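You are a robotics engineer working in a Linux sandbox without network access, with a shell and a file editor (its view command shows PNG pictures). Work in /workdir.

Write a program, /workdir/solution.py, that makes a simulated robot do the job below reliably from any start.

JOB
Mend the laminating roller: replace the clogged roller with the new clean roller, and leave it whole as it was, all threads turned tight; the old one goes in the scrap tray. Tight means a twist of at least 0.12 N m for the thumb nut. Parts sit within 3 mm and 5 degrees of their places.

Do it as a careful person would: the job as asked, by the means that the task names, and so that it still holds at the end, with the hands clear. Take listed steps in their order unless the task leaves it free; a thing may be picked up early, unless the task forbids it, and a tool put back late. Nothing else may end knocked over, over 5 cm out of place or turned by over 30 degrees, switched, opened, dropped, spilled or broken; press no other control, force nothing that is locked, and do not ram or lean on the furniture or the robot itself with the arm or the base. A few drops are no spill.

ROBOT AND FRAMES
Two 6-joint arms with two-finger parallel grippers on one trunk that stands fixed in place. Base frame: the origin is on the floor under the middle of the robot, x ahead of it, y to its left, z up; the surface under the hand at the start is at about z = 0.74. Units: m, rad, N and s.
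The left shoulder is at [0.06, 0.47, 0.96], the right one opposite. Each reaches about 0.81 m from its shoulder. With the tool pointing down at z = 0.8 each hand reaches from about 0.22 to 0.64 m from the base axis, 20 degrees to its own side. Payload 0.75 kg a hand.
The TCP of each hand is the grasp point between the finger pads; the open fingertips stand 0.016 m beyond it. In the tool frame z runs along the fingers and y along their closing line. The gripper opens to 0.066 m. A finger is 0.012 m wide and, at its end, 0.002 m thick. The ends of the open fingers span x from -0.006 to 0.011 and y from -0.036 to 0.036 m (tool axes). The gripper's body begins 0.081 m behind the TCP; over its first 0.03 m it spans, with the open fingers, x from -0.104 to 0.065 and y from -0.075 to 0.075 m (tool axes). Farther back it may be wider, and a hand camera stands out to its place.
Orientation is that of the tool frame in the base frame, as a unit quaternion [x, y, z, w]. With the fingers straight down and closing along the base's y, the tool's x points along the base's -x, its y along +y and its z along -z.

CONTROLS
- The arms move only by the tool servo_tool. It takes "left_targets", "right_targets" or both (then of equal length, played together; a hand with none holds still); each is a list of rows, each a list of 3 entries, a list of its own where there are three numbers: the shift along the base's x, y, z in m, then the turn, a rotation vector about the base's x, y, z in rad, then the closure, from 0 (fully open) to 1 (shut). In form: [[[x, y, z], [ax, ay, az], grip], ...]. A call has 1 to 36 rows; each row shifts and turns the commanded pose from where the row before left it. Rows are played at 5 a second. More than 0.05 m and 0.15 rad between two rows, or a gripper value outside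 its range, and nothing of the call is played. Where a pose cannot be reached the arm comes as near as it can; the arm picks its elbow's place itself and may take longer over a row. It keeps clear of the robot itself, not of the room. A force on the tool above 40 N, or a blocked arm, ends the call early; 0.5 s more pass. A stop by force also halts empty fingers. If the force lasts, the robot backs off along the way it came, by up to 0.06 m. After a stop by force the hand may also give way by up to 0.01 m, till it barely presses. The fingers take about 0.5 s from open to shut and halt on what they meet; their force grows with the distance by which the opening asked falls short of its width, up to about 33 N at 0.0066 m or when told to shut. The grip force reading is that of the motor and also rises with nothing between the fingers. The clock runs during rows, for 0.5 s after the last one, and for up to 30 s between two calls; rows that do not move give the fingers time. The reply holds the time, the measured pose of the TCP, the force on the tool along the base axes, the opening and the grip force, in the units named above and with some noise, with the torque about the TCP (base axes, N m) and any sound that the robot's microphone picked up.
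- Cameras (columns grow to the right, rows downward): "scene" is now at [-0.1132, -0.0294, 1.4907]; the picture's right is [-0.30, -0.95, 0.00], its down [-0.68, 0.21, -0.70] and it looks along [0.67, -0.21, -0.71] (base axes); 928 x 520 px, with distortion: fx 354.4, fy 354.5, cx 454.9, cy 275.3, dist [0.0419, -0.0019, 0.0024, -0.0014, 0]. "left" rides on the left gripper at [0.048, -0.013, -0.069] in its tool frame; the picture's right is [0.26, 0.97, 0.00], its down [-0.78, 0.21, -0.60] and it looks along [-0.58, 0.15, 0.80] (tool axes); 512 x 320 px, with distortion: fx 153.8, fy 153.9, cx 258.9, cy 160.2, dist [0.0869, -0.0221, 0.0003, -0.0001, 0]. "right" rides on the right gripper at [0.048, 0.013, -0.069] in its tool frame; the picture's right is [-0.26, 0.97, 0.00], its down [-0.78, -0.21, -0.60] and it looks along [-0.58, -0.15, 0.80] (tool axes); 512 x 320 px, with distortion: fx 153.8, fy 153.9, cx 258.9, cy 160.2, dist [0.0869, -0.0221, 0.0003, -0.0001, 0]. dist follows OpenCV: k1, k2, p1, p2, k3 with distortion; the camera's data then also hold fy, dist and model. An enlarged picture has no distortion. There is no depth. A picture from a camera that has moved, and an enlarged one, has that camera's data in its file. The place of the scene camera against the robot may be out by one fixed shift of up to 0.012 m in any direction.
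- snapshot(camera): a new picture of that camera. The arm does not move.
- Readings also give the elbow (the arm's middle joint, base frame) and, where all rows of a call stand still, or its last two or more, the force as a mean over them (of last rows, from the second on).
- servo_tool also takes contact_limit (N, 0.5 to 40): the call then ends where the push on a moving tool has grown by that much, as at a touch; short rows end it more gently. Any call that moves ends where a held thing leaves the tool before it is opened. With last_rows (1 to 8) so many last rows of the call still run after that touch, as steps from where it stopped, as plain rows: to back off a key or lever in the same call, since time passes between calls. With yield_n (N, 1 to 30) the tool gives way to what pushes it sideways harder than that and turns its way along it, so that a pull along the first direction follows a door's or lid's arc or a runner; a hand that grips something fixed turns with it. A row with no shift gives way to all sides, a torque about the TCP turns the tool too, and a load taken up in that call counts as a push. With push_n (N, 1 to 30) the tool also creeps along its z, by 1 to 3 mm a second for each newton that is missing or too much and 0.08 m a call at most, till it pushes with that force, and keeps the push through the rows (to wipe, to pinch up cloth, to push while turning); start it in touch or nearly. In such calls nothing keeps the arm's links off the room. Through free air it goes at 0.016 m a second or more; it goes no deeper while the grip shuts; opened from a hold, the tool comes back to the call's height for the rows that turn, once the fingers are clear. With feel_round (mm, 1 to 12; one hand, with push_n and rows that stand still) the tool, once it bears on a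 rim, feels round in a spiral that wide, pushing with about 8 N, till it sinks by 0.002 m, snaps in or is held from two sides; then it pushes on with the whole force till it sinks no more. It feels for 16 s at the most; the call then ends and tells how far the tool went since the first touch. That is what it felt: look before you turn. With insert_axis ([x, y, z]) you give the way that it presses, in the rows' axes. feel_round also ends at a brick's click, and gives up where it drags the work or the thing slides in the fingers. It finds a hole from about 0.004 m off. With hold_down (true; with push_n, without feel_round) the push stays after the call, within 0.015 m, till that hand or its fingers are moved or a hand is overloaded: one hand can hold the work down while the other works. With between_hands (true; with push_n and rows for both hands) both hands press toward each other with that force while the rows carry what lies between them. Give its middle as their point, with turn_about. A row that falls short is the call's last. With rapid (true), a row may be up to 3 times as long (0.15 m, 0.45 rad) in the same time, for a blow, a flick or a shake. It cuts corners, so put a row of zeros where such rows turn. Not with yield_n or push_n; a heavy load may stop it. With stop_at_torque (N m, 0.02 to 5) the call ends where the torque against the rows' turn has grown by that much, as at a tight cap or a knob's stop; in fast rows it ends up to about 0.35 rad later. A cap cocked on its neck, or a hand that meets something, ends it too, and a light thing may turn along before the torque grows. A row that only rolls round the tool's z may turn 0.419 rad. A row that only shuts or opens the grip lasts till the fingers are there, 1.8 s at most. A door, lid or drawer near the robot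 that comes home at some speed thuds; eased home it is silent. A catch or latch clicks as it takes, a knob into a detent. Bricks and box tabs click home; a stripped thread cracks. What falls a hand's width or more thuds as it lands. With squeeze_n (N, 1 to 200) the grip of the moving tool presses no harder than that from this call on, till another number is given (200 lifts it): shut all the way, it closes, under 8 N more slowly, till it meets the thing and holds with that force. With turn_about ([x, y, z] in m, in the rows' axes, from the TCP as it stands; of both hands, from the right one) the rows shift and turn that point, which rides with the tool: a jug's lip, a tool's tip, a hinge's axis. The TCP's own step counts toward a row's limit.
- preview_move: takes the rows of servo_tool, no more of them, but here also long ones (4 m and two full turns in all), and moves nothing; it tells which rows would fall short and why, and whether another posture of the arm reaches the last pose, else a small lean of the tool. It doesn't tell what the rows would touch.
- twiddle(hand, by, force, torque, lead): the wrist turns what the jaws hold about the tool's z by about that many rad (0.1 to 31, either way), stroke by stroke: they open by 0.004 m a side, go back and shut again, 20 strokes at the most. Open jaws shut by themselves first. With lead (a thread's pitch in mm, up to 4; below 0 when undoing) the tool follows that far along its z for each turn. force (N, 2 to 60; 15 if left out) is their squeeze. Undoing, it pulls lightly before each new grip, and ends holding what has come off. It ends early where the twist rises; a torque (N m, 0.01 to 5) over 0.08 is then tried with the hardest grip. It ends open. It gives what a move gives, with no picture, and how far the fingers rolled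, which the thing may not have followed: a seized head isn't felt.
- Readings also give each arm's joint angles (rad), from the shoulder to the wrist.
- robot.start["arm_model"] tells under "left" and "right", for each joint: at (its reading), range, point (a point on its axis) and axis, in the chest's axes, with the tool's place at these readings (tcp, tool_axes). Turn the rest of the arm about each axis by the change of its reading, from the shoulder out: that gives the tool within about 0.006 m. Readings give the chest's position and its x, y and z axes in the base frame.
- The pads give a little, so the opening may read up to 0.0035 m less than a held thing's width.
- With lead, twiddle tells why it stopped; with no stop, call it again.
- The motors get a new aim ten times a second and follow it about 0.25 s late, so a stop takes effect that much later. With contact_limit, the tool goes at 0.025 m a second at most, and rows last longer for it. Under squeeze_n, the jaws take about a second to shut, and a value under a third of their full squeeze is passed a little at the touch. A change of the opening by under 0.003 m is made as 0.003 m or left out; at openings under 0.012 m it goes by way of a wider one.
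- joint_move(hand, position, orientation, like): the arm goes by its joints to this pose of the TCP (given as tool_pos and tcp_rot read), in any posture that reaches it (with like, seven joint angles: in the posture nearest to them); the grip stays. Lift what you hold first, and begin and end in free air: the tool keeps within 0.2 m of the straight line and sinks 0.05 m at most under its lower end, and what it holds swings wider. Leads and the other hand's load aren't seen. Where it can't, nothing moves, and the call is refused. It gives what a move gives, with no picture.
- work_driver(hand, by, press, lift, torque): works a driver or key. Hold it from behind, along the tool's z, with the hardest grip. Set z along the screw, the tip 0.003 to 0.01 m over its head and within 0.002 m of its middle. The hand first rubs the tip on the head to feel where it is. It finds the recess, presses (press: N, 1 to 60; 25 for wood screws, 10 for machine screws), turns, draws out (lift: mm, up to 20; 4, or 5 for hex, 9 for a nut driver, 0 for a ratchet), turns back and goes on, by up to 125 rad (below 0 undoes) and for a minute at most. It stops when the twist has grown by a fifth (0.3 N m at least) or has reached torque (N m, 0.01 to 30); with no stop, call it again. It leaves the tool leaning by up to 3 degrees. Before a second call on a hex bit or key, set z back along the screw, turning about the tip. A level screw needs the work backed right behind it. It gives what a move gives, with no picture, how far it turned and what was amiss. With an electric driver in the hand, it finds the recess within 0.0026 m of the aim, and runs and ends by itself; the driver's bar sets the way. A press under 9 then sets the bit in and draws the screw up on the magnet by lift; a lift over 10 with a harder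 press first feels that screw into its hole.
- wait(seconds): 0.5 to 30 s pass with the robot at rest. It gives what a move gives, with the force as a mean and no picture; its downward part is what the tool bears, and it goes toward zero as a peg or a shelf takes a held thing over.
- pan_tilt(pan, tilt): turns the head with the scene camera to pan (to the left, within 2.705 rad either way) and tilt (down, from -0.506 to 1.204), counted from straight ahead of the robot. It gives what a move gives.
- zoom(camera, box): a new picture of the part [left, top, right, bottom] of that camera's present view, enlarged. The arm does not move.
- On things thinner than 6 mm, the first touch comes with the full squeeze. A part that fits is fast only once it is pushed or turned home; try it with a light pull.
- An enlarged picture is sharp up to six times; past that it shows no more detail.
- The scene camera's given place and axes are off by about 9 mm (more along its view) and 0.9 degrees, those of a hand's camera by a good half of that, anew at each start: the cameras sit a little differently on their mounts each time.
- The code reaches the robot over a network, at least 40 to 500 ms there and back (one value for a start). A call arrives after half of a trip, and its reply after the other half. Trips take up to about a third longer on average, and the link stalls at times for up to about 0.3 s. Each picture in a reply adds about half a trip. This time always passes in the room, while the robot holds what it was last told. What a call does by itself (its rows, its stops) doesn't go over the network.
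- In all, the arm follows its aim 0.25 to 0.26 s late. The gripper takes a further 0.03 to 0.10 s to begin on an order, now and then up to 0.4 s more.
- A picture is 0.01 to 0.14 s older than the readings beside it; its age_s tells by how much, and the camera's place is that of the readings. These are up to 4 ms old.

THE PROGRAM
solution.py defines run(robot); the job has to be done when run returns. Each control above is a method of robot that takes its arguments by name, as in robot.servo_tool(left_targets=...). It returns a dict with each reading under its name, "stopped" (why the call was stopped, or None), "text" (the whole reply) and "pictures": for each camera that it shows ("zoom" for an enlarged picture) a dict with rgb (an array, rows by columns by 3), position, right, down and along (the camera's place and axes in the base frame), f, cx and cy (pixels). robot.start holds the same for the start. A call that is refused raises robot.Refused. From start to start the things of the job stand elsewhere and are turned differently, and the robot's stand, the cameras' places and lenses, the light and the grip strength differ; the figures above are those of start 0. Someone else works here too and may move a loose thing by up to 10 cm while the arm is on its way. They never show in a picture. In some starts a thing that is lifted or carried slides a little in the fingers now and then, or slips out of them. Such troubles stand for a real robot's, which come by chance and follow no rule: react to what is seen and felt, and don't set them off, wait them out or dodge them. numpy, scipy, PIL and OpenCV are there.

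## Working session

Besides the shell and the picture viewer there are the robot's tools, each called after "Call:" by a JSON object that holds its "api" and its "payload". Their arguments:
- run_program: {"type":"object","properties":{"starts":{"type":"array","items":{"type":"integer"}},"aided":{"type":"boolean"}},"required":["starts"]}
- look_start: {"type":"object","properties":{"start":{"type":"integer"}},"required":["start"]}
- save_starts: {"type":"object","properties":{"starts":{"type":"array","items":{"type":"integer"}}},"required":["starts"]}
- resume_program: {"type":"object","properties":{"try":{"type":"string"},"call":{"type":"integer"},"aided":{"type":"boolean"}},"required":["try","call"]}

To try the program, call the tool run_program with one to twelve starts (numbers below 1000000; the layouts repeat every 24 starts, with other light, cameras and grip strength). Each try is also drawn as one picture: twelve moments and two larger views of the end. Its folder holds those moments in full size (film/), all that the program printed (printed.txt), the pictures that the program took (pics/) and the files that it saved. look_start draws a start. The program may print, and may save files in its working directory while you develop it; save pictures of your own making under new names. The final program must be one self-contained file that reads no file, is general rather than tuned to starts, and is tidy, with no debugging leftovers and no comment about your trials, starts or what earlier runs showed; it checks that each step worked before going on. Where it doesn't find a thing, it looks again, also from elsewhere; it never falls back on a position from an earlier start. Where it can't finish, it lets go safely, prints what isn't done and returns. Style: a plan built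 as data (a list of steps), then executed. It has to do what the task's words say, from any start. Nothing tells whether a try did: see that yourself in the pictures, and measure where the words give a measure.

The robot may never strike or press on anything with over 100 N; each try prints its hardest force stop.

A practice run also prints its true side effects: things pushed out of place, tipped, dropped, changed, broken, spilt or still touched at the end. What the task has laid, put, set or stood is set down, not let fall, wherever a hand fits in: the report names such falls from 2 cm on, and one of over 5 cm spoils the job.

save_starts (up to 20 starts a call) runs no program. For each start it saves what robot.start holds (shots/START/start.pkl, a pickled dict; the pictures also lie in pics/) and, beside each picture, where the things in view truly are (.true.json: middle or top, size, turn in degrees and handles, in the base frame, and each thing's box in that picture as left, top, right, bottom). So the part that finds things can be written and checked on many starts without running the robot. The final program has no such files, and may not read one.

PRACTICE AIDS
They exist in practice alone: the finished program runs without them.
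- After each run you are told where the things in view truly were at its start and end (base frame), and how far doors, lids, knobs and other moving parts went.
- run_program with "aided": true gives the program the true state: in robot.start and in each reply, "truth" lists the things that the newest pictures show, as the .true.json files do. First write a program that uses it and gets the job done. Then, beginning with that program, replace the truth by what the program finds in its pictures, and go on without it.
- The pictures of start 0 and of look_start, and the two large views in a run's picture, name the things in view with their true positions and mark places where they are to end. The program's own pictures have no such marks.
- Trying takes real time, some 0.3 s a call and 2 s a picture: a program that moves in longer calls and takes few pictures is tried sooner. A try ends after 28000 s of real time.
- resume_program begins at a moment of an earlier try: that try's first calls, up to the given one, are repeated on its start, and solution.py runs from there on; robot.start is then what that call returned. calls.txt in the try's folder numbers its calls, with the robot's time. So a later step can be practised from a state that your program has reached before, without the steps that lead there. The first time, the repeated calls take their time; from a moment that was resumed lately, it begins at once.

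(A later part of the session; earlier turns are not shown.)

```bash
cd /workdir; cat dev/vis.py dev/vis2.py dev/arm.py dev/e6.py
```

```text
from scipy.optimize import least_squares
from scipy.ndimage import map_coordinates
MOUNT={h:(np.array([0.0479,s*0.0127,-0.0696]),
   Rot.from_matrix([[-s*0.2559,0.9667,0],[-0.7758,-s*0.2053,-0.5967],[-0.5768,-s*0.1527,0.8025]]).as_matrix()) for h,s in (('left',-1),('right',1))}
class View:
    def __init__(s,pic,C=None,M=None):
        s.rgb=pic['rgb']; s.f=pic['f']; s.c=np.array([pic['cx'],pic['cy']])
        s.C=np.array(pic['position']) if C is None else C
        s.M=np.array([pic['right'],pic['down'],pic['along']]) if M is None else M
        s.img=cv2.GaussianBlur(np.sqrt(s.rgb.astype(np.float32)/255+0.01),(0,0),1.0)
    def project(s,X):
        d=(np.asarray(X)-s.C)@s.M.T
        return s.c+s.f*d[...,:2]/d[...,2:]
    def ray(s,uv):
        d=np.concatenate([(np.asarray(uv)-s.c)/s.f,np.ones(np.shape(uv)[:-1]+(1,))],-1)@s.M
        return d/np.linalg.norm(d,axis=-1,keepdims=True)
    def inside(s,P,m=3):
        H,W=s.rgb.shape[:2]
        return (P[...,0]>m)&(P[...,0]<W-1-m)&(P[...,1]>m)&(P[...,1]<H-1-m)
    def sample(s,P):
        Q=P.reshape(P.shape[0],-1,2).astype(np.float32)
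        return cv2.remap(s.img,Q[...,0],Q[...,1],cv2.INTER_LINEAR,borderMode=cv2.BORDER_REPLICATE).reshape(P.shape[:-1]+(3,))
    def edges(s,P,n,reach,keep=3,along=3):
        t=np.arange(-reach-2,reach+3.); a=np.arange(-along,along+1.)
        T=np.c_[-n[:,1],n[:,0]]
        prof=s.sample(P[:,None,None]+t[None,:,None,None]*n[:,None,None]+a[None,None,:,None]*T[:,None,None]).mean(2)
        g=np.linalg.norm(prof[:,2:]-prof[:,:-2],axis=2)
        l,m,r=g[:,:-2],g[:,1:-1],g[:,2:]
        peak=np.where((m>=l)&(m>r),m,0)
        at=t[2:-2]+0.5*(l-r)/np.minimum(l-2*m+r,-1e-9)
        k=np.argsort(-peak,1)[:,:keep]
        return np.take_along_axis(at,k,1),np.take_along_axis(peak,k,1)
def seg(a,b,n):
    t=(np.arange(n)[:,None]+0.5)/n
    return a+(b-a)*t,np.tile(unit(b-a),(n,1))
def normals(v,X,T):
    P=v.project(X); d=v.project(X+1e-4*T)-P; d/=np.linalg.norm(d,axis=1,keepdims=True)
    return P,np.c_[d[:,1],-d[:,0]]
def draw(v,P,im=None,col=(0,255,0)):
    im=(255*(v.rgb/255.)**0.7).astype(np.uint8) if im is None else im
    for p in P:
        if np.all(np.abs(p)<5000): cv2.circle(im,(int(p[0]*16),int(p[1]*16)),16,col,-1,cv2.LINE_AA,4)
    return im
FINGER=np.array([[15.85,12.06,-9],[11.5,.21,14.89],[1.43,-.13,13.96],[-6.81,2.16,-9]])/1000-[0.0027,0,0]
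def finger_outline(side,width):
    V=(FINGER+[0,width/2,0])*[1,side,1]
    S=[seg(V[0],V[1],20),seg(V[1],V[2],12),seg(V[2],V[3],20)]
    return np.vstack([a for a,b in S]),-side*np.vstack([b for a,b in S])
def grid(r,step):
    g=np.arange(-r,r+1e-6,step); return np.stack(np.meshgrid(g,g),-1).reshape(-1,2)
def gauss_newton(res,x,scale,iters=4):
    for _ in range(iters):
        r,w=res(x); J=np.stack([(res(x+1e-6*e)[0]-r)/1e-6 for e in np.eye(len(x))],1)
        w=w/np.where(w<0,-1,1+(r/scale)**2)
        x=x-np.linalg.solve(J.T@(J*w[:,None])+1e-6*np.eye(len(x)),J.T@(r*w))
    return x
def calibrate(h,shots):
    """shots: (pic, side, width)"""
    C,M=MOUNT[h]; V=[View(p,C,M) for p,s,w in shots]; O=[finger_outline(s,w) for p,s,w in shots]
    def put(x):
        for v in V: v.C,v.M=C+x[:3],M@rotv(x[3:])
    S=grid(70,2.); maps=[]
    for v,o in zip(V,O):
        P,n=normals(v,*o); Q=P[None]+S[:,None]
        maps.append(np.clip((v.sample(Q+3*n)-v.sample(Q-3*n)).mean(2),-0.08,0.08).mean(1).reshape(71,71))
    g=np.arange(-0.014,0.0141,0.0005); D=np.stack(np.meshgrid(g,g,g),-1).reshape(-1,3); sc=-(D**2).sum(1)*20
    for v,o,m in zip(V,O,maps):
        X=o[0][26]; d=(v.project(X-D)-v.project(X)+70)/2
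        sc=sc+map_coordinates(m,d.T[::-1],order=1)
    x=np.r_[D[np.argmax(sc)],0,0,0]
    for reach in (7,4,3):
        put(x); E=[]
        for v,o in zip(V,O):
            P,n=normals(v,*o); at,g=v.edges(P,n,reach,1); E.append((P+at*n,n,(g[:,0]>0.012)&v.inside(P)))
        def res(x):
            put(x)
            return np.concatenate([((e-v.project(o[0]))*n).sum(1) for v,o,(e,n,k) in zip(V,O,E)]+[x[3:]/0.006*2]),np.concatenate([k*1. for e,n,k in E]+[-np.ones(3)])
        x=gauss_newton(res,x,0.7)
    r,w=res(x)
    return (C+x[:3],M@rotv(x[3:])),np.mean((np.abs(r)<1)[:-3]&(w[:-3]>0)),x
def across(a):
    u=unit(np.cross(a,[1,0,0] if abs(a[0])<0.8 else [0,1,0])); return u,np.cross(a,u)
def outline(shape,c,a,C,seen=None):
    """shape: list of (kind, radius, depth..., n)"""
    d=C-c; up=d@a; u=d-up*a; dist=np.linalg.norm(u); u=u/dist; v=np.cross(a,u)
    X,T,ok=[],[],[]
    for kind,r,h0,h1,n in shape:
        pt=np.arccos(min(r/dist,0.99)); t=(np.arange(n)+0.5)/n
        if kind=='side':
            for s in (1,-1):
                X.append(c+r*(np.cos(pt)*u+s*np.sin(pt)*v)-(h0+(h1-h0)*t)[:,None]*a); T.append(np.tile(-s*a,(n,1))); ok.append(np.full(2*n//2,dist>r))
            continue
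        ph=2*np.pi*t-np.pi; near=np.abs(ph)<pt*0.97
        X.append(c-h0*a+r*(np.cos(ph)[:,None]*u+np.sin(ph)[:,None]*v)); T.append(-np.sin(ph)[:,None]*u+np.cos(ph)[:,None]*v)
        above=(up+h0)/dist
        ok.append({'top':near|(above>0.1),'bottom':near|(above<-0.1),'hole':np.full(n,above>0.3),'near':near,'far':~near&(above>0.1)}[kind])
    return np.vstack(X),np.vstack(T),np.concatenate(ok)
def clear_of_fingers(v,P,width):
    ok=np.ones(len(P),bool)
    if width is None: return ok
    for side in (-1,1):
        V=(FINGER+[0,width/2,0])*[1,side,1]
        V[0]=V[1]+2*(V[0]-V[1]); V[3]=V[2]+2*(V[3]-V[2])
        Q=v.project(V); ins=np.ones(len(P),bool)
        for i in range(3):
            d=unit(Q[i+1]-Q[i]); ins&=side*((P-Q[i])@[d[1],-d[0]])>-5
        ok&=~ins
    return ok
def coarse(v,shape,c,a,width,radius,depths=(1,),step=2.):
    best=(-1,c)
    for k in depths:
        ck=v.C+(c-v.C)*k; X,T,ok=outline(shape,ck,a,v.C); P,n=normals(v,X[ok],T[ok])
        S=grid(radius,step); Q=P[None]+S[:,None]
        g=np.linalg.norm(v.sample(Q+step*n)-v.sample(Q-step*n),axis=2)
        t=np.c_[-n[:,1],n[:,0]]
        g2=np.linalg.norm(v.sample(Q+step*t)-v.sample(Q-step*t),axis=2)
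        sc=(np.clip(g-g2,-0.03,0.08)*v.inside(Q)).mean(1); i=np.argmax(sc)
        if sc[i]>best[0]: best=(sc[i],v.C+v.ray(v.project(ck)+S[i])*np.linalg.norm(ck-v.C))
    return best[1]
def refine(views,shape,c,a,width,reaches=(8,5,3,2),a_sd=0.1,c_sd=0.02):
    a0,c0=a,c; u,w=across(a0); x=np.zeros(5)
    pose=lambda x:(c0+x[:3],unit(a0+x[3]*u+x[4]*w))
    for reach in reaches:
        E=[]
        for v in views:
            X,T,ok=outline(shape,*pose(x),v.C); P,n=normals(v,X,T)
            ok=ok&v.inside(P)&clear_of_fingers(v,P,width)
            at,g=v.edges(P,n,reach); k=np.argmax(np.minimum(g,0.08)/(1+(at/reach)**2*2),1); i=np.arange(len(P))
            E.append((P+at[i,k][:,None]*n,n,ok*np.clip(g[i,k]/0.04,0,1)*(g[i,k]>0.01),ok))
        def res(x):
            return (np.concatenate([((e-v.project(outline(shape,*pose(x),v.C)[0]))*n).sum(1) for v,(e,n,k,ok) in zip(views,E)]+[x/np.r_[[c_sd]*3,a_sd,a_sd]*2]),
                    np.concatenate([k for e,n,k,ok in E]+[-np.ones(5)]))
        x=gauss_newton(res,x,max(reach/4,0.8))
    r,wt=res(x); ok=np.concatenate([e[3] for e in E])
    return (*pose(x),np.sum((np.abs(r[:-5])<1.5)&(wt[:-5]>0.4))/max(ok.sum(),1))
WHOLE=[('top',0.012,0,0,60),('hole',0.0037,0,0,24),('side',0.0125,0.017,0.088,30),('bottom',0.0125,0.090,0,50)]
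NUTTOP=WHOLE[:2]
def overlay(v,shape,c,a,width):
    X,T,ok=outline(shape,c,a,v.C); P=v.project(X); return draw(v,P[ok&clear_of_fingers(v,P,width)])
def zoom_tool(b,h,mount,X,k):
    C,M=mount; d=M@(X-C); x=d[:2]/d[2]; r2=x@x
    return b.zoomat(h,np.array([258.9,160.2])+153.8*x*(1+0.0869*r2-0.0221*r2*r2),k)
def calib(b,h):
    w=b.last[h+'_gripper_width']
    m,q,x=calibrate(h,[(zoom_tool(b,h,MOUNT[h],np.array([0.003,s*w/2,0.004]),4),s,w) for s in (-1,1)])
    print('calib',h,q,x*1000); return m
DEL=np.array([0.008,0.015,0.017,0.005,0.005,0.006])
def settle(b,h,p,R,tol=0.0007,tries=6,sign=(1,1,1,1,-1,1)):
    for i in range(tries):
        p0,R0=b.pose(h)
        if i and np.linalg.norm((p-p0)*[1,1,0.5])<tol and np.linalg.norm(logr(R@R0.T))<0.008: break
        q=ik(h,p,R); rows=[]
        if i>1: q=ik(h,(p+p0)/2,rotv(logr(R@R0.T)/2)@R0)
        for a in (-3,-3,-3,-2,-1,0):
            p1,R1=fk(h,q+a*DEL*sign); rows.append([(p1-p0).tolist(),logr(R1@R0.T).tolist(),b.grip[h]]); p0,R0=p1,R1
        b.call('servo_tool',**{h+'_targets':rows})
    p0,R0=b.pose(h); print('settle',i,(p0-p)*1000,logr(R0@R.T)*1000)

def turn_to(a,b):
    w=np.cross(a,b); s=np.linalg.norm(w); return rotv(w/max(s,1e-12)*np.arctan2(s,a@b))
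def see(b,h,m,top,shape,c,a,radius=110,k=3,mid=0.025,tilts=(-0.06,0,0.06)):
    p,R=b.pose(h); w=b.last[h+'_gripper_width']; c=R.T@(c-p); a=R.T@a
    v=View(zoom_tool(b,h,m,c-a*mid,k),*m)
    c1=coarse(v,top,c,a,w,radius,depths=(0.87,0.93,1,1.07,1.15) if radius>50 else (0.96,1,1.04))
    c2,a2,q2=refine([v],top,c1,a,w,a_sd=0.01)
    c3,a3,q3=max([refine([v],shape,c2,unit(a+[dx,0,0]),w,reaches=(10,5,3,2)) for dx in tilts],key=lambda t:t[2])
    b.n=getattr(b,'n',0)+1; cv2.imwrite(f'fit{b.n:02d}.png',overlay(v,shape,c3,a3,w)[:,:,::-1])
    print('see tool',c3*1000,a3*57.3,'%.2f %.2f'%(q2,q3),'world',(p+R@c3)*1000,R@a3*57.3)
    return p+R@c3,R@a3
def peek(b,X,k=6):
    if not hasattr(b,'sc'): b.sc=b.snap('scene')
    r=b.zoomat('scene',proj(b.sc,X),k); return r
def tr(b,r=None):
    r=r or b.call('snapshot',camera='scene')
    print('   truth',[(n[:7],t['centre'],t['yaw'],t['tilt']) for n,t in b.truth(r).items() if n in('thumb nut','clean roller','clogged roller')])
PLAY=np.array([0.0048,0.015,0.0095,0.0028,0.0032,0.0045])
def blend(A,B,t): return A[0]+(B[0]-A[0])*t, rotv(logr(B[1]@A[1].T)*t)@A[1]
class Arm:
    def __init__(s,b,h):
        s.b,s.h=b,h; s.grip=0.; s.sag=np.array([0,0.015,0,0,0.02,0]); s.aim=None
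    def pose(s): return s.b.pose(s.h)
    def q(s): return ik(s.h,*s.pose())
    def sync(s,p,R):
        r=s.b.call('joint_move',hand=s.h,position=list(map(float,p)),orientation=Rot.from_matrix(R).as_quat().tolist())
        s.aim=(np.array(p,float),R); s.sag=s.q()-ik(s.h,*s.aim); print('sync',s.sag*1000,r['stopped'])
    def play(s,poses,**k):
        rows=[]
        for p,R in poses:
            rows.append([(p-s.aim[0]).tolist(),logr(R@s.aim[1].T).tolist(),s.grip]); s.aim=(p,R)
        for i in range(0,len(rows),36):
            r=s.b.call('servo_tool',**{s.h+'_targets':rows[i:i+36]},**k)
            if r['stopped']: print('STOPPED',r['stopped']); break
        return r
    def jplay(s,Q,**k): return s.play([fk(s.h,q) for q in Q],**k)
    def move(s,p,R,step=0.02,learn=True):
        q0=ik(s.h,*s.aim); A=fk(s.h,q0+s.sag); B=(np.array(p,float),R)
        n=int(max(np.linalg.norm(B[0]-A[0])/step,np.linalg.norm(logr(B[1]@A[1].T))/0.085))+2
        t=np.arange(1,n+1)/n; t=t-0.4*np.sin(2*np.pi*t)/(2*np.pi)
        Q=np.array([q0]+[ik(s.h,*blend(A,B,x))-s.sag for x in t])
        ff=np.clip(np.diff(Q,axis=0)/0.0005,-1,1)*PLAY
        s.jplay(list(Q[1:]+ff)+[Q[-1]+ff[-1]]*2+[Q[-1]])
        if learn: s.sag=s.q()-Q[-1]
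    def settle(s,p,R,tol=0.0006,ztol=0.001,tries=6):
        goal=ik(s.h,p,R); S=np.array([1,-1,1,1,1,1])*PLAY; log=[]
        for i in range(tries):
            p0,R0=s.pose(); e=p0-p; log.append((e*1000).round(1).tolist())
            if np.linalg.norm(e[:2])<tol and abs(e[2])<ztol and np.linalg.norm(logr(R@R0.T))<0.012: break
            qa=ik(s.h,*s.aim)
            if abs(e[2])<ztol and np.linalg.norm(e[:2])<0.002 and np.linalg.norm(logr(R@R0.T))<0.012:
                J=jac(s.h,s.q()); d=np.zeros(6); d[3:5]=np.linalg.lstsq(J[:3,3:5],-e,rcond=None)[0]
                W=S*[0,0,0,1,1,0]; log.append('w')
                s.jplay([qa+d+a*W for a in (-3.5,-3.5,-1,1,1,1,0)]); s.sag=s.q()-qa-d
            else:
                q=goal-s.sag
                s.jplay([q+a*S for a in (-3,-3,-3,-1.5,0,1,1,1,0)]); s.sag=s.q()-q
        print('settle',log,(s.pose()[0]-p)*1000)
    def jaws(s,g,**k):
        s.grip=g; return s.play([s.aim]*4,**k)
    def roll(s,by,rise=0,step=0.4,**k):
        n=int(abs(by)/step)+1; p,R=s.aim
        return s.play([(p-R[:,2]*rise*t,R@Rz(by*t)) for t in np.arange(1,n+1)/n],**k)
    def push(s,d,hold=2):
        p,R=s.aim; return s.play([(p+np.array(d)*t,R) for t in (0.33,0.66,1)+(1,)*hold])
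def run(robot):
    b=Bot(robot); out=[]; np.set_printoptions(precision=2)
    N=np.array(b.truth()['thumb nut']['centre'])+[0,0,0.007]; N0=N
    h='left' if N[1]>0 else 'right'; o='right' if h=='left' else 'left'; sg=1 if h=='left' else -1
    b.to(o,[0.28,-0.28*sg,1.1]); b.call('pan_tilt',pan=0,tilt=0.85)
    d=N-shoulder(h); yaw=np.arctan2(d[1],d[0]); A=Arm(b,h)
    A.sync(b.pose(h)[0],DOWN)
    A.move([N[0],N[1],0.91],tool(yaw))
    m=calib(b,h); a=np.array([0,0,1.])
    for up in (0.03,0.02,0.005):
        R=turn_to(np.array([0,0,1.]),a)@tool(yaw)
        A.move(N+a*up,R); A.settle(N+a*up,R)
        N,a=see(b,h,m,NUTTOP,WHOLE,N,a)
    np.set_printoptions(precision=4)
    b.show(h); print(A.sag)
    A.roll(2.6); b.show(h,'wound')
    for i in range(14):
        A.jaws(1,squeeze_n=20); b.show(h,'shut')
        if i==0:
            for k in range(4): A.roll(-0.05); b.show(h,'break')
            A.roll(-5.0); 
        else: A.roll(-5.2)
        b.show(h,'turned')
        z0=A.pose()[0][2]
        A.push([0,0,0.014]); b.show(h,'pull'); tr(b)
        if A.pose()[0][2]>z0+0.003: break
        A.push([0,0,-0.014+0.0008]); 
        A.jaws(0.45); b.show(h,'open')
        A.roll(5.2); b.show(h,'wound')
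    peek(b,N0)
    zoom_tool(b,h,m,np.array([0,0,0.02]),3)
    pickle.dump((h,m,N,a,R,A.aim,A.sag,N0,yaw),open('state.pkl','wb'))
```

View /workdir/start0/pics/000_scene.png

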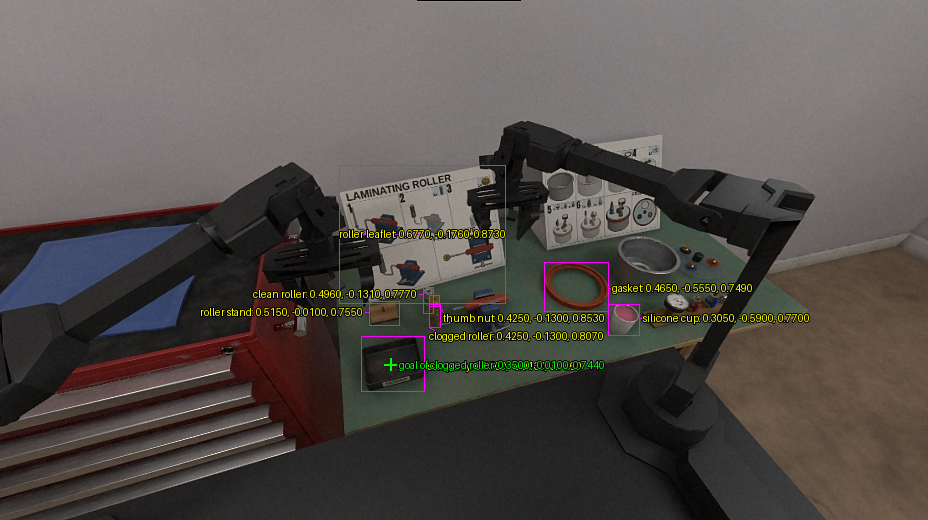

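```bash
cd /workdir; cat dev/e7.py; ls runs/012_start1 runs/012_start1/*; cat runs/012_start1/printed.txt | cut -c1-260 | head -60; cat shots/1/pics/000_scene.true.json | head -c 3500
```

```text
def run(robot):
    b=Bot(robot); h='right'; log={}
    b.to('left',[0.3,0.3,1.1]); A=Arm(b,h); A.sync(b.pose(h)[0],DOWN)
    A.move(np.array([0.06,-0.47,0.92])+0.55*np.array([np.cos(.7),np.sin(.7),0]),tool(0.7))
    q0=ik(h,*A.aim)
    for j,st in ((0,0.0015),(1,0.003),(2,0.003),(4,0.0012)):
        L=[]
        for k in list(range(0,12))+list(range(12,-12,-1))+list(range(-12,6)):
            q=q0.copy(); q[j]+=k*st; A.jplay([q]); L.append((k*st,A.q()-q0,joints(h,b.last)-q0,A.pose()[0]))
        log[j]=L
    pickle.dump(log,open('log.pkl','wb'))
runs/012_start1/calls.txt
runs/012_start1/film.png
runs/012_start1/fit01.png
runs/012_start1/fit02.png
runs/012_start1/fit03.png
runs/012_start1/printed.txt
runs/012_start1/solution.py
runs/012_start1/state.pkl

runs/012_start1:
calls.txt
film
film.png
fit01.png
fit02.png
fit03.png
pics
printed.txt
solution.py
state.pkl

runs/012_start1/film:
00_0s.png
01_7s.png
02_14s.png
03_21s.png
04_28s.png
05_35s.png
06_49s.png
07_55s.png
08_60s.png
09_62s.png
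10_62s.png
11_62s.png

runs/012_start1/pics:
000_left.json
000_left.png
000_right.json
000_right.png
000_scene.json
000_scene.png
006_zoom.json
006_zoom.png
007_zoom.json
007_zoom.png
017_zoom.json
017_zoom.png
027_zoom.json
027_zoom.png
034_zoom.json
034_zoom.png
045_scene.json
045_scene.png
046_scene.json
046_scene.png
047_zoom.json
047_zoom.png
048_zoom.json
048_zoom.png
sync [-0.06 10.82  8.53 -0.11 -6.54 -4.05] None
calib right 0.9326923076923077 [-4.73  0.5  -2.85  1.28 -3.44 -0.82]
settle [[1.3, -0.3, -0.4], 'w', [0.0, -0.1, 2.3], [-0.9, 1.7, -5.0], [-0.7, -2.1, 0.1], [0.9, 0.7, -0.5], 'w', [-0.4, 0.4, 1.7]] [-0.3  0.3 -2.5]
see tool [ 1.08 -7.54 27.34] [ -2.21   2.01 -57.22] 0.86 0.93 world [429.83 -35.44 860.18] [-0.14  3.24 57.21]
settle [[0.0, 0.3, 3.0], [-0.1, -0.7, -3.7], [1.1, -0.9, 5.0], [-1.0, -0.7, -3.8], [0.2, 2.3, -2.1], [-0.1, 0.2, 2.2]] [-0.18 -1.19 -0.35]
see tool [-1.22  1.23 18.9 ] [  0.24  -0.17 -57.3 ] 0.88 0.93 world [429.43 -34.95 860.83] [-0.05  3.24 57.21]
settle [[-0.7, -1.4, 1.4], [0.3, 2.2, -0.4], [0.1, -0.7, 0.9], 'w', [0.2, 0.6, -0.2]] [ 0.18  0.56 -0.22]
see tool [-0.32  0.15  5.11] [ -0.25   0.03 -57.3 ] 0.86 0.91 world [429.71 -34.02 860.48] [-0.1   3.14 57.21]
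 right t 49.4 [ 0.4296 -0.0341  0.8656] z [ 0.0042 -0.0511 -0.9987] F [1.8, 1.2, -0.4] M [0.0, -0.09, -0.05] w 0.066 0.1 stop None
[ 0.0029  0.0178  0.0269 -0.0022 -0.0133  0.001 ]
wound right t 52.1 [ 0.4296 -0.0345  0.8683] z [-0.0009 -0.0538 -0.9986] F [-3.1, -3.7, -0.2] M [0.05, -0.02, 0.05] w 0.066 0.1 stop None
shut right t 54.9 [ 0.429  -0.0333  0.8672] z [ 0.0006 -0.0497 -0.9988] F [2.9, 3.9, 1.1] M [-0.02, 0.08, -0.03] w 0.0226 18.3 stop None
break right t 55.7 [ 0.4291 -0.033   0.8672] z [ 0.0002 -0.0481 -0.9988] F [-1.9, -1.7, 0.7] M [-0.03, -0.11, -0.29] w 0.0226 17.3 stop None
break right t 56.5 [ 0.4291 -0.0329  0.8672] z [-0.0015 -0.0481 -0.9988] F [2.9, 3.8, 3.8] M [-0.03, 0.14, -0.22] w 0.0226 19.5 stop None
break right t 57.4 [ 0.4289 -0.0328  0.8676] z [-0.0003 -0.0481 -0.9988] F [3.2, 4.5, 3.3] M [-0.06, 0.14, -0.23] w 0.0229 19.4 stop None
break right t 58.3 [ 0.4287 -0.0321  0.8677] z [-0.0004 -0.0495 -0.9988] F [3.1, 4.6, 3.3] M [-0.06, 0.11, -0.19] w 0.0229 19.2 stop None
STOPPED stopped in row 5 (right hand): the held thing left the tool; the commanded pose is now the measured one
turned right t 60.0 [ 0.4128 -0.035   0.8687] z [-0.0395 -0.085  -0.9956] F [-7.3, -8.5, -0.3] M [-0.06, 0.05, 0.04] w 0.0 8.8 stop stopped in row 5 (right hand): the held thing left the tool; the commanded pose is now the measured one
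pull right t 61.6 [ 0.4146 -0.0319  0.8816] z [-0.0319 -0.0729 -0.9968] F [-4.6, -4.1, -0.9] M [0.01, 0.01, 0.01] w 0.0 24.3 stop None
   truth [('clean r', [0.544, 0.01, 0.777], 169.0, 0), ('thumb n', [0.425, -0.03, 0.853], -86.0, 0), ('clogged', [0.425, -0.03, 0.807], -90.0, 0)]
{"time_s": 0.0, "things": [{"name": "clean roller", "centre": [0.544, 0.01, 0.777], "size": [0.025, 0.024, 0.075], "yaw": 169.0, "tilt": 0, "foot_top_z": [0.74, 0.815], "box": [530, 246, 546, 278]}, {"name": "thumb nut", "centre": [0.425, -0.03, 0.853], "size": [0.024, 0.024, 0.014], "yaw": -90.0, "tilt": 0, "foot_top_z": [0.846, 0.86], "box": [550, 279, 565, 292]}, {"name": "clogged roller", "centre": [0.425, -0.03, 0.807], "size": [0.025, 0.024, 0.075], "yaw": -90.0, "tilt": 0, "foot_top_z": [0.77, 0.845], "box": [543, 286, 563, 318]}, {"name": "scrap", "top": [0.35, 0.09, 0.744], "size": [0.124, 0.094], "yaw": -90.0}, {"name": "scrap tray", "centre": [0.35, 0.09, 0.756], "size": [0.13, 0.1, 0.032], "yaw": -90.0, "tilt": 0, "foot_top_z": [0.74, 0.772], "box": [443, 305, 519, 367]}, {"name": "roller stand", "centre": [0.515, 0.09, 0.755], "size": [0.07, 0.06, 0.031], "yaw": -90.0, "tilt": 0, "foot_top_z": [0.74, 0.771], "box": [478, 261, 516, 290]}, {"name": "roller leaflet", "centre": [0.691, -0.135, 0.873], "size": [0.42, 0.193, 0.265], "yaw": -94.0, "tilt": 0, "foot_top_z": [0.74, 1.005], "box": [509, 104, 766, 287]}, {"name": "silicone cup", "centre": [0.305, -0.49, 0.77], "size": [0.056, 0.056, 0.06], "yaw": -90.0, "tilt": 0, "foot_top_z": [0.74, 0.8], "box": [807, 407, 874, 456]}, {"name": "gasket", "centre": [0.465, -0.455, 0.749], "size": [0.175, 0.175, 0.018], "yaw": -90.0, "tilt": 0, "foot_top_z": [0.74, 0.758], "box": [727, 306, 841, 396]}]}
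```

```bash
cd /workdir; cat > /tmp/a.py <<'E'
import pickle,numpy as np
np.set_printoptions(precision=1,suppress=True,linewidth=220)
for s in (1,5):
    L=pickle.load(open(f'runs/013_start{s}/log.pkl','rb'))
    for j in (2,4):
        print('start',s,'joint',j)
        for c,q,qj,p in L[j][:40]: print('%6.1f'%(c*1000),q*1000,qj*1000,p*1000)
        if s==5: break
E
python3 /tmp/a.py
```

```text
start 1 joint 2
   0.0 [-0.2 20.5 17.1 -1.2 -2.3 -4.6] [-1.5 21.3 14.8 -1.8 -0.  -5.5] [ 479.  -118.   912.1]
   3.0 [-0.3 20.8 17.7  0.  -5.8 -4.8] [-1.5 21.3 16.8  0.2 -5.  -5.5] [ 479.3 -117.5  911.7]
   6.0 [ -0.2  18.9  24.2  -0.7 -12.3  -4.6] [ -1.5  21.3  19.8   0.2 -10.   -5.5] [ 479.3 -117.6  910.8]
   9.0 [ -0.1  19.6  26.1  -3.7 -11.6  -4.3] [ -1.5  21.3  23.8  -2.8 -10.   -5.5] [ 479.2 -118.4  909.9]
  12.0 [-0.1 18.8 26.  -4.1  0.  -4.3] [-1.5 21.3 21.8 -2.8  4.  -5.5] [ 477.5 -119.9  910.4]
  15.0 [-0.7 20.3 23.3 -2.2  0.6 -5. ] [-1.5 21.3 23.8 -2.8 -0.  -5.5] [ 477.8 -119.6  910.4]
  18.0 [-0.7 20.3 23.5 -2.2  0.3 -5. ] [-1.5 21.3 23.8 -2.8 -0.  -5.5] [ 477.8 -119.6  910.3]
  21.0 [ 0.3 19.  27.9 -3.4 -0.2 -4. ] [-1.5 21.3 24.8 -2.8  2.  -5.5] [ 477.  -119.9  909.7]
  24.0 [-0.  19.6 27.6 -2.7  1.4 -4.3] [ 0.5 21.3 24.8 -2.8  2.  -5.5] [ 476.8 -120.1  909.5]
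  27.0 [-0.6 18.8 33.1 -2.7 -3.3 -4.9] [ 0.5 20.3 30.8 -2.8 -2.  -5.5] [ 476.8 -120.5  908.3]
  30.0 [-0.3 19.3 36.7 -2.5 -1.1 -4.6] [ 0.5 20.3 35.8 -2.8 -2.  -5.5] [ 475.7 -121.2  907. ]
  33.0 [-0.5 19.3 39.3 -2.6 -3.7 -4.7] [ 0.5 20.3 37.8 -2.8 -3.  -5.5] [ 475.7 -121.3  906.2]
  36.0 [-0.5 18.9 45.3 -3.1 -4.8 -4.7] [ 0.5 20.3 42.8 -2.8 -3.  -5.5] [ 474.9 -122.1  904.7]
  33.0 [-0.3 17.9 46.6 -3.6 -0.6 -4.5] [ 0.5 20.3 42.8 -2.8  2.  -5.5] [ 474.1 -122.8  904.9]
  30.0 [-0.2 18.3 41.5 -3.6  4.  -4.4] [ 0.5 21.3 37.8 -2.8  7.  -5.5] [ 474.2 -122.6  906.2]
  27.0 [-0.4 19.4 38.  -3.1  2.  -4.7] [ 0.5 21.3 35.8 -2.8  2.  -5.5] [ 475.1 -121.9  906.6]
  24.0 [-0.2 18.2 40.2 -3.7 -0.8 -4.3] [ 0.5 21.3 35.8 -2.8  2.  -5.5] [ 475.2 -121.8  906.6]
  21.0 [-0.  18.  37.1 -3.7  2.4 -4.2] [ 0.5 21.3 30.8 -2.8  7.  -5.5] [ 475.2 -121.7  907.6]
  18.0 [-0.6 21.1 30.6 -2.4  3.2  1.5] [ 0.5 21.3 30.8 -2.8  2.  -0.5] [ 476.1 -121.   907.8]
  15.0 [ 0.  20.1 32.  -3.8 -1.   2.1] [ 0.5 21.3 30.8 -2.8 -0.  -0.5] [ 476.5 -120.6  907.9]
  12.0 [-0.  19.5 24.1 -3.3  3.2  2.1] [ 0.5 21.3 19.8 -2.8  7.  -0.5] [ 477.2 -119.9  910.6]
   9.0 [-0.  19.8 22.1 -2.8  0.4  2. ] [ 0.5 21.3 19.8 -2.8 -0.  -0.5] [ 477.9 -119.2  911. ]
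   6.0 [ 0.2 17.4 25.2 -2.8 -0.3  2.2] [ 0.5 21.3 17.8 -2.8  5.  -0.5] [ 477.5 -119.4  911.4]
   3.0 [-0.  19.4 19.2 -2.8  3.7  2. ] [ 0.5 21.3 14.8 -2.8  5.  -0.5] [ 477.9 -119.2  912.1]
   0.0 [ 0.3 20.4 11.5 -4.2  6.6  0.5] [ 0.5 21.3  9.8 -2.8  7.  -0.5] [ 478.8 -118.6  913.8]
  -3.0 [-0.1 19.9 11.5 -3.   4.6  1.9] [ 0.5 23.3  7.8 -2.8  7.  -0.5] [ 479.1 -118.3  914.1]
  -6.0 [ 0.1 19.8  6.8 -2.5  4.9  2.1] [ 0.5 23.3  2.8 -2.8  7.  -0.5] [ 479.7 -117.5  915.5]
  -9.0 [ 0.  21.   4.4 -2.5  6.1  2. ] [ 0.5 23.3  2.8 -2.8  7.  -0.5] [ 479.9 -117.4  915.6]
 -12.0 [-0.1 21.5 -4.6 -3.4  6.4  1.9] [ 0.5 23.3 -8.2 -2.8  7.  -0.5] [ 481.5 -116.4  918. ]
 -15.0 [ 0.1 20.4 -4.  -3.1 -3.9  2.1] [ 0.5 23.3 -8.2 -2.8 -2.  -0.5] [ 482.9 -115.   918.4]
 -18.0 [ 0.7 20.1 -3.3 -4.3 -1.6  2.7] [ 0.5 23.3 -8.2 -2.8  2.  -0.5] [ 482.4 -115.3  918.4]
 -21.0 [  1.   21.  -11.4  -4.3   5.6   3. ] [  0.5  23.3 -15.2  -2.8   7.   -0.5] [ 482.5 -115.   920.3]
 -24.0 [  0.7  22.3 -16.4  -4.   -1.5   2.8] [  0.5  23.3 -18.2  -2.8  -0.   -0.5] [ 484.4 -113.5  921.1]
 -27.0 [  0.2  22.8 -18.4  -2.6   3.7   2.2] [  0.5  23.3 -20.2  -2.8   5.   -0.5] [ 483.9 -113.9  921.4]
 -30.0 [  0.2  21.2 -21.7  -4.    4.9   2.2] [  0.5  23.3 -27.2  -2.8   7.   -0.5] [ 484.5 -113.8  923.3]
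 -33.0 [ -0.2  24.  -31.2  -2.8   9.    1.7] [  0.5  25.3 -30.2  -2.8   9.   -0.5] [ 485.3 -113.1  924.6]
 -36.0 [  0.3  21.8 -29.4  -3.5   7.6   2.3] [  0.5  25.3 -34.2  -2.8  11.   -0.5] [ 485.2 -113.   925.3]
 -33.0 [  0.1  22.7 -30.8  -3.    3.6   2.1] [  0.5  25.3 -32.2  -2.8   4.   -0.5] [ 486.  -112.3  925.2]
 -30.0 [  0.1  22.8 -30.5  -3.    3.2   2.1] [  0.5  25.3 -32.2  -2.8   4.   -0.5] [ 486.  -112.3  925.1]
 -27.0 [  0.3  19.7 -13.   -4.2  -8.7   2.3] [  0.5  23.3 -18.2  -2.8  -5.   -0.5] [ 485.2 -113.2  921.5]
start 1 joint 4
   0.0 [ 0.  19.6 22.1 -1.6 -2.   0.1] [ 0.5 21.3 19.8 -1.8 -0.  -0.5] [ 478.1 -118.7  911.1]
   1.2 [-0.1 19.7 19.8 -1.6  0.1 -0. ] [ 0.5 21.3 16.8 -1.8 -0.  -0.5] [ 478.2 -118.7  911.7]
   2.4 [-0.2 20.1 18.8 -1.6  0.8 -0.1] [ 0.5 21.3 16.8 -1.8 -0.  -0.5] [ 478.3 -118.7  911.8]
   3.6 [-0.1 20.3 17.7 -1.6  1.7 -0. ] [ 0.5 21.3 16.8 -1.8 -0.  -0.5] [ 478.3 -118.6  912. ]
   4.8 [-0.1 20.3 17.4 -1.6  2.  -0. ] [ 0.5 21.3 16.8 -1.8  2.  -0.5] [ 478.3 -118.6  912.1]
   6.0 [-0.2 20.7 16.4 -1.6  2.6 -0.1] [ 0.5 21.3 16.8 -1.8  2.  -0.5] [ 478.4 -118.6  912.2]
   7.2 [ 0.7 19.3 18.9 -1.6  1.5  0.7] [ 0.5 21.3 16.8 -1.8  4.  -0.5] [ 477.9 -118.4  912.2]
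   8.4 [ 0.7 19.3 18.6 -1.6  1.8  0.7] [ 0.5 21.3 16.8 -1.8  4.  -0.5] [ 477.9 -118.4  912.3]
   9.6 [ 0.5 19.7 17.9 -1.6  2.1  0.6] [ 0.5 21.3 16.8 -1.8  4.  -0.5] [ 478.  -118.4  912.3]
  10.8 [ 0.5 19.7 17.6 -1.6  2.4  0.6] [ 0.5 21.3 16.8 -1.8  4.  -0.5] [ 478.  -118.4  912.4]
  12.0 [ 0.5 19.6 17.4 -1.6  2.7  0.6] [ 0.5 21.3 14.8 -1.8  4.  -0.5] [ 478.  -118.4  912.5]
  13.2 [-0.  18.  26.7 -0.2 -1.2  1.9] [ 0.5 20.3 21.8  0.2  2.  -0.5] [ 477.1 -119.2  910.6]
  14.4 [ 0.3 19.9 22.  -0.   7.9  2.1] [ 0.5 20.3 21.8  0.2  7.  -0.5] [ 476.3 -119.6  911. ]
  13.2 [ 0.2 20.3 21.  -0.   8.5  2. ] [ 0.5 20.3 21.8  0.2  7.  -0.5] [ 476.4 -119.6  911.1]
  12.0 [-0.3 17.6 25.6  1.1  4.1  1.5] [ 0.5 20.3 21.8  0.2  7.  -0.5] [ 476.4 -119.6  911.2]
  10.8 [ 0.2 18.4 19.8  0.5  7.2  2. ] [ 0.5 21.3 16.8  0.2 11.  -0.5] [ 476.8 -119.1  912.5]
   9.6 [ 0.2 19.1 18.1  0.5  8.1  2.1] [ 0.5 21.3 16.8  0.2 11.  -0.5] [ 476.9 -119.   912.6]
   8.4 [ 0.1 20.2 15.8  0.5  9.4  2. ] [ 0.5 20.3 14.8  0.2  9.  -0.5] [ 477.1 -118.9  912.7]
   7.2 [ 0.3 18.5 18.1 -0.2  6.9  2.1] [ 0.5 20.3 14.8  0.2  9.  -0.5] [ 477.2 -118.9  912.9]
   6.0 [ 0.4 18.8 17.2 -0.2  7.4  2.3] [ 0.5 20.3 14.8  0.2  9.  -0.5] [ 477.2 -118.8  913. ]
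   4.8 [-0.2 19.3 15.7 -0.2  8.5  1.7] [ 0.5 20.3 14.8  0.2  9.  -0.5] [ 477.5 -119.   913.2]
   3.6 [-0.8 17.  19.6  0.9  4.4  1. ] [ 0.5 20.3 12.8  0.2  9.  -0.5] [ 477.6 -119.   913.3]
   2.4 [ 0.2 20.2 12.5 -0.4  4.4  2.1] [ 0.5 21.3 10.8  0.2  5.  -0.5] [ 478.5 -117.9  913.6]
   1.2 [ 0.1 20.6 11.5 -0.4  5.   2. ] [ 0.5 21.3 10.8  0.2  5.  -0.5] [ 478.6 -117.9  913.7]
   0.0 [-0.2 17.9 13.1  0.8  3.6  1.6] [ 0.5 21.3  7.8  0.2  7.  -0.5] [ 478.6 -117.8  914.7]
  -1.2 [ 0.  19.   8.4  0.1  5.3  1.9] [ 0.5 21.3  3.8  0.2  7.  -0.5] [ 479.1 -117.4  915.5]
  -2.4 [-0.5 18.5 11.8  0.4 -8.4  1.3] [ 0.5 20.3  7.8  0.2 -5.  -0.5] [ 480.8 -116.3  914.7]
  -3.6 [-0.4 18.9 11.2  0.4 -8.1  1.4] [ 0.5 20.3  7.8  0.2 -7.  -0.5] [ 480.8 -116.2  914.7]
  -4.8 [-0.5 18.6 12.1  0.4 -8.7  1.3] [ 0.5 20.3  9.8  0.2 -7.  -0.5] [ 480.8 -116.3  914.6]
  -6.0 [-0.5 18.6 12.1  0.4 -8.7  1.3] [ 0.5 20.3  9.8  0.2 -7.  -0.5] [ 480.8 -116.3  914.6]
  -7.2 [-0.7 18.7 12.   1.1 -6.8  1.1] [ 0.5 21.3  7.8  0.2 -3.  -0.5] [ 480.5 -116.5  914.6]
  -8.4 [-0.3 20.5  7.6 -0.1 -1.7  1.6] [ 0.5 21.3  5.8  0.2 -2.  -0.5] [ 480.4 -116.6  914.9]
  -9.6 [-0.3 20.5  7.3 -0.1 -1.4  1.6] [ 0.5 21.3  5.8  0.2 -2.  -0.5] [ 480.4 -116.6  915. ]
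 -10.8 [ 0.2 20.3 -2.1 -0.3  1.9  2.1] [ 0.5 21.3 -4.2  0.2  4.  -0.5] [ 481.3 -115.5  917.9]
 -12.0 [ 0.1 20.7 -3.1 -0.3  2.5  2. ] [ 0.5 21.3 -4.2  0.2  4.  -0.5] [ 481.4 -115.5  918. ]
 -13.2 [-0.1 21.9 -9.4 -0.3  7.6  1.8] [  0.5  23.3 -10.2   0.2   7.   -0.5] [ 481.7 -115.4  919.2]
 -14.4 [ -0.6  20.5   0.5   2.6 -10.5   1.1] [  0.5  21.3  -1.2   2.2 -10.   -0.5] [ 482.7 -114.2  917. ]
 -13.2 [ -0.3  19.8   4.2  -1.9 -14.   -0.2] [  0.5  21.3   0.8  -1.8 -12.   -0.5] [ 483.1 -114.8  916.3]
 -12.0 [ -0.2  19.4   5.2  -1.9 -14.6  -0.1] [  0.5  21.3   2.8  -1.8 -12.   -0.5] [ 483.  -114.8  916.2]
 -10.8 [ -0.2  17.7  10.8  -1.7 -12.1  -0.1] [ 0.5 21.3  3.8 -1.8 -7.  -0.5] [ 481.7 -115.8  915.5]
start 5 joint 2
   0.0 [-0.  19.5 15.2  0.5 -3.6 -0. ] [-0.3 21.7 13.   0.2 -2.8 -1.2] [ 478.9 -116.9  913. ]
   3.0 [ 0.1 19.5 15.3 -0.1 -5.6  0.2] [-0.3 21.7 13.   0.2 -3.8 -1.2] [ 479.2 -116.7  913. ]
   6.0 [  0.4  17.4  24.1  -0.1 -12.3   0.5] [-0.3 19.7 18.   0.2 -9.8 -1.2] [ 478.7 -116.9  911.5]
   9.0 [ 0.2 18.  22.8  0.2  1.   0.2] [-0.3 21.7 18.   0.2  3.2 -1.2] [ 476.9 -118.5  911.6]
  12.0 [ 0.4 18.6 21.6 -0.4 -0.3  0.5] [-0.3 21.7 18.   2.2  1.2 -1.2] [ 477.3 -118.2  911.6]
  15.0 [ 0.1 17.8 23.2  0.7 -3.6  0.1] [-0.3 21.7 18.   2.2 -0.8 -1.2] [ 477.5 -117.9  911.6]
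  18.0 [-0.  18.9 23.8  1.4 -3.4 -0.1] [-0.3 19.7 22.   2.2 -2.8 -1.2] [ 477.3 -118.   910.8]
  21.0 [-0.5 18.3 27.   2.8 -2.3 -0.7] [-0.3 19.7 24.   2.2 -0.8 -1.2] [ 476.6 -118.6  910.2]
  24.0 [-0.  20.1 26.   1.6 -0.5 -0.1] [-0.3 19.7 25.   2.2 -2.8 -1.2] [ 476.4 -118.7  909.5]
  27.0 [-0.4 18.  34.6  3.  -3.3 -0.6] [-0.3 19.7 32.   2.2 -2.8 -1.2] [ 475.4 -119.5  908.1]
  30.0 [-0.8 17.2 45.3  3.2 -6.8 -1. ] [-0.3 19.7 41.   3.2 -3.8 -1.2] [ 474.2 -120.7  905.4]
  33.0 [-0.2 17.6 49.3  2.  -8.7 -0.3] [-0.3 19.7 46.   3.2 -7.8 -1.2] [ 473.7 -121.   904. ]
  36.0 [ -0.4  16.3  54.1   2.  -12.2  -0.5] [ -0.3  19.7  52.    3.2 -10.8  -1.2] [ 473.5 -121.3  903.3]
  33.0 [-0.1 17.7 52.7  1.5 -7.7 -0.2] [-0.3 19.7 52.   3.2 -9.8 -1.2] [ 473.  -121.7  903. ]
  30.0 [ 0.1 17.9 47.   2.2 -0.3 -0. ] [-0.3 19.7 45.   3.2  1.2 -1.2] [ 472.7 -121.6  904.6]
  27.0 [ 0.2 16.1 49.6 -0.4 -2.3  0.3] [-0.3 19.7 43.   0.2  1.2 -1.2] [ 472.9 -122.   904.8]
  24.0 [-0.4 19.1 35.7  0.8  6.1 -0.4] [-0.3 19.7 34.   0.2  6.2 -1.2] [ 474.  -121.2  907.3]
  21.0 [-0.2 17.8 37.7  1.8 -3.6 -0.3] [-0.3 19.7 34.   2.2 -2.8 -1.2] [ 475.  -120.   907.3]
  18.0 [-0.2 16.3 40.2  0.4 -8.3 -0.2] [-0.3 19.7 34.   0.2 -5.8 -1.2] [ 475.5 -119.9  907.4]
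  15.0 [-0.3 16.6 39.5  0.4 -8.  -0.3] [-0.3 19.7 34.   0.2 -5.8 -1.2] [ 475.6 -119.9  907.4]
  12.0 [-0.  19.4 30.1 -0.1  3.1  0. ] [-0.3 19.7 29.   0.2  3.2 -1.2] [ 475.4 -120.   908.7]
   9.0 [-0.3 16.6 33.2  0.2 -7.9 -0.2] [-0.3 19.7 27.   0.2 -3.8 -1.2] [ 476.7 -119.   909.3]
   6.0 [-0.  17.9 30.4 -0.4 -8.3  0. ] [-0.3 19.7 27.   0.2 -5.8 -1.2] [ 477.2 -118.6  909.4]
   3.0 [-0.2 18.5 28.   0.2 -4.6 -0.2] [-0.3 19.7 25.   0.2 -2.8 -1.2] [ 477.  -118.7  909.8]
   0.0 [-0.1 19.1 17.5 -0.4  3.4 -0. ] [-0.3 21.7 15.   0.2  4.2 -1.2] [ 477.6 -118.3  912.6]
  -3.0 [-0.4 19.3  3.6  1.7  5.6 -0.4] [-0.3 21.7  3.   2.2  6.2 -1.2] [ 479.4 -116.4  916.6]
  -6.0 [-0.7 21.5 -0.4  3.6  6.8 -0.9] [-0.3 21.7  1.   3.2  4.2 -1.2] [ 479.7 -115.9  916.6]
  -9.0 [-0.1 19.2  4.8 -0.3 -1.1 -0. ] [-0.3 21.7  3.   0.2 -0.8 -1.2] [ 480.4 -115.9  916.3]
 -12.0 [-0.  16.5  9.3 -0.3 -3.   0. ] [-0.3 21.7  1.   0.2  3.2 -1.2] [ 480.  -116.2  916.4]
 -15.0 [-0.3 20.1 -3.6 -0.3  6.4 -0.2] [-0.3 21.7 -6.   0.2  6.2 -1.2] [ 480.7 -115.8  918.3]
 -18.0 [-1.  18.3 -0.3  0.7 -4.  -1. ] [-0.3 21.7 -4.   0.2 -2.8 -1.2] [ 481.9 -115.   918.3]
 -21.0 [-0.7 18.6 -1.8  1.4 -0.9 -0.8] [-0.3 21.7 -6.   2.2  1.2 -1.2] [ 481.5 -115.   918.6]
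 -24.0 [ -0.4  21.  -12.    1.4   6.8  -0.4] [ -0.3  21.7 -13.    2.2   6.2  -1.2] [ 481.8 -114.5  920.3]
 -27.0 [ -0.5  20.  -14.4   3.7   5.1  -0.6] [ -0.3  21.7 -17.    3.2   6.2  -1.2] [ 482.2 -113.6  921.6]
 -30.0 [ -0.4  20.  -15.4   1.2   4.9  -0.4] [ -0.3  21.7 -18.    2.2   6.2  -1.2] [ 482.7 -113.8  921.9]
 -33.0 [ -1.   20.9 -17.9   2.7  -6.8  -1.1] [ -0.3  21.7 -18.    2.2  -7.8  -1.2] [ 484.9 -112.   922.2]
 -36.0 [ -0.2  22.3 -21.    1.7   3.8  -0.3] [ -0.3  21.7 -20.    2.2   3.2  -1.2] [ 483.6 -112.8  922.3]
 -33.0 [ -0.8  19.9 -16.9   2.9  -0.5  -0.9] [ -0.3  21.7 -20.    2.2   3.2  -1.2] [ 483.7 -112.8  922.4]
 -30.0 [ -0.9  18.4  -4.    2.2 -13.7  -1. ] [ -0.3  21.7  -8.    2.2 -10.8  -1.2] [ 483.8 -113.   919.4]
 -27.0 [-1.1 17.9 -3.6  2.4 -7.4 -1.2] [-0.3 21.7 -8.   0.2 -3.8 -1.2] [ 482.8 -113.9  919.5]
```

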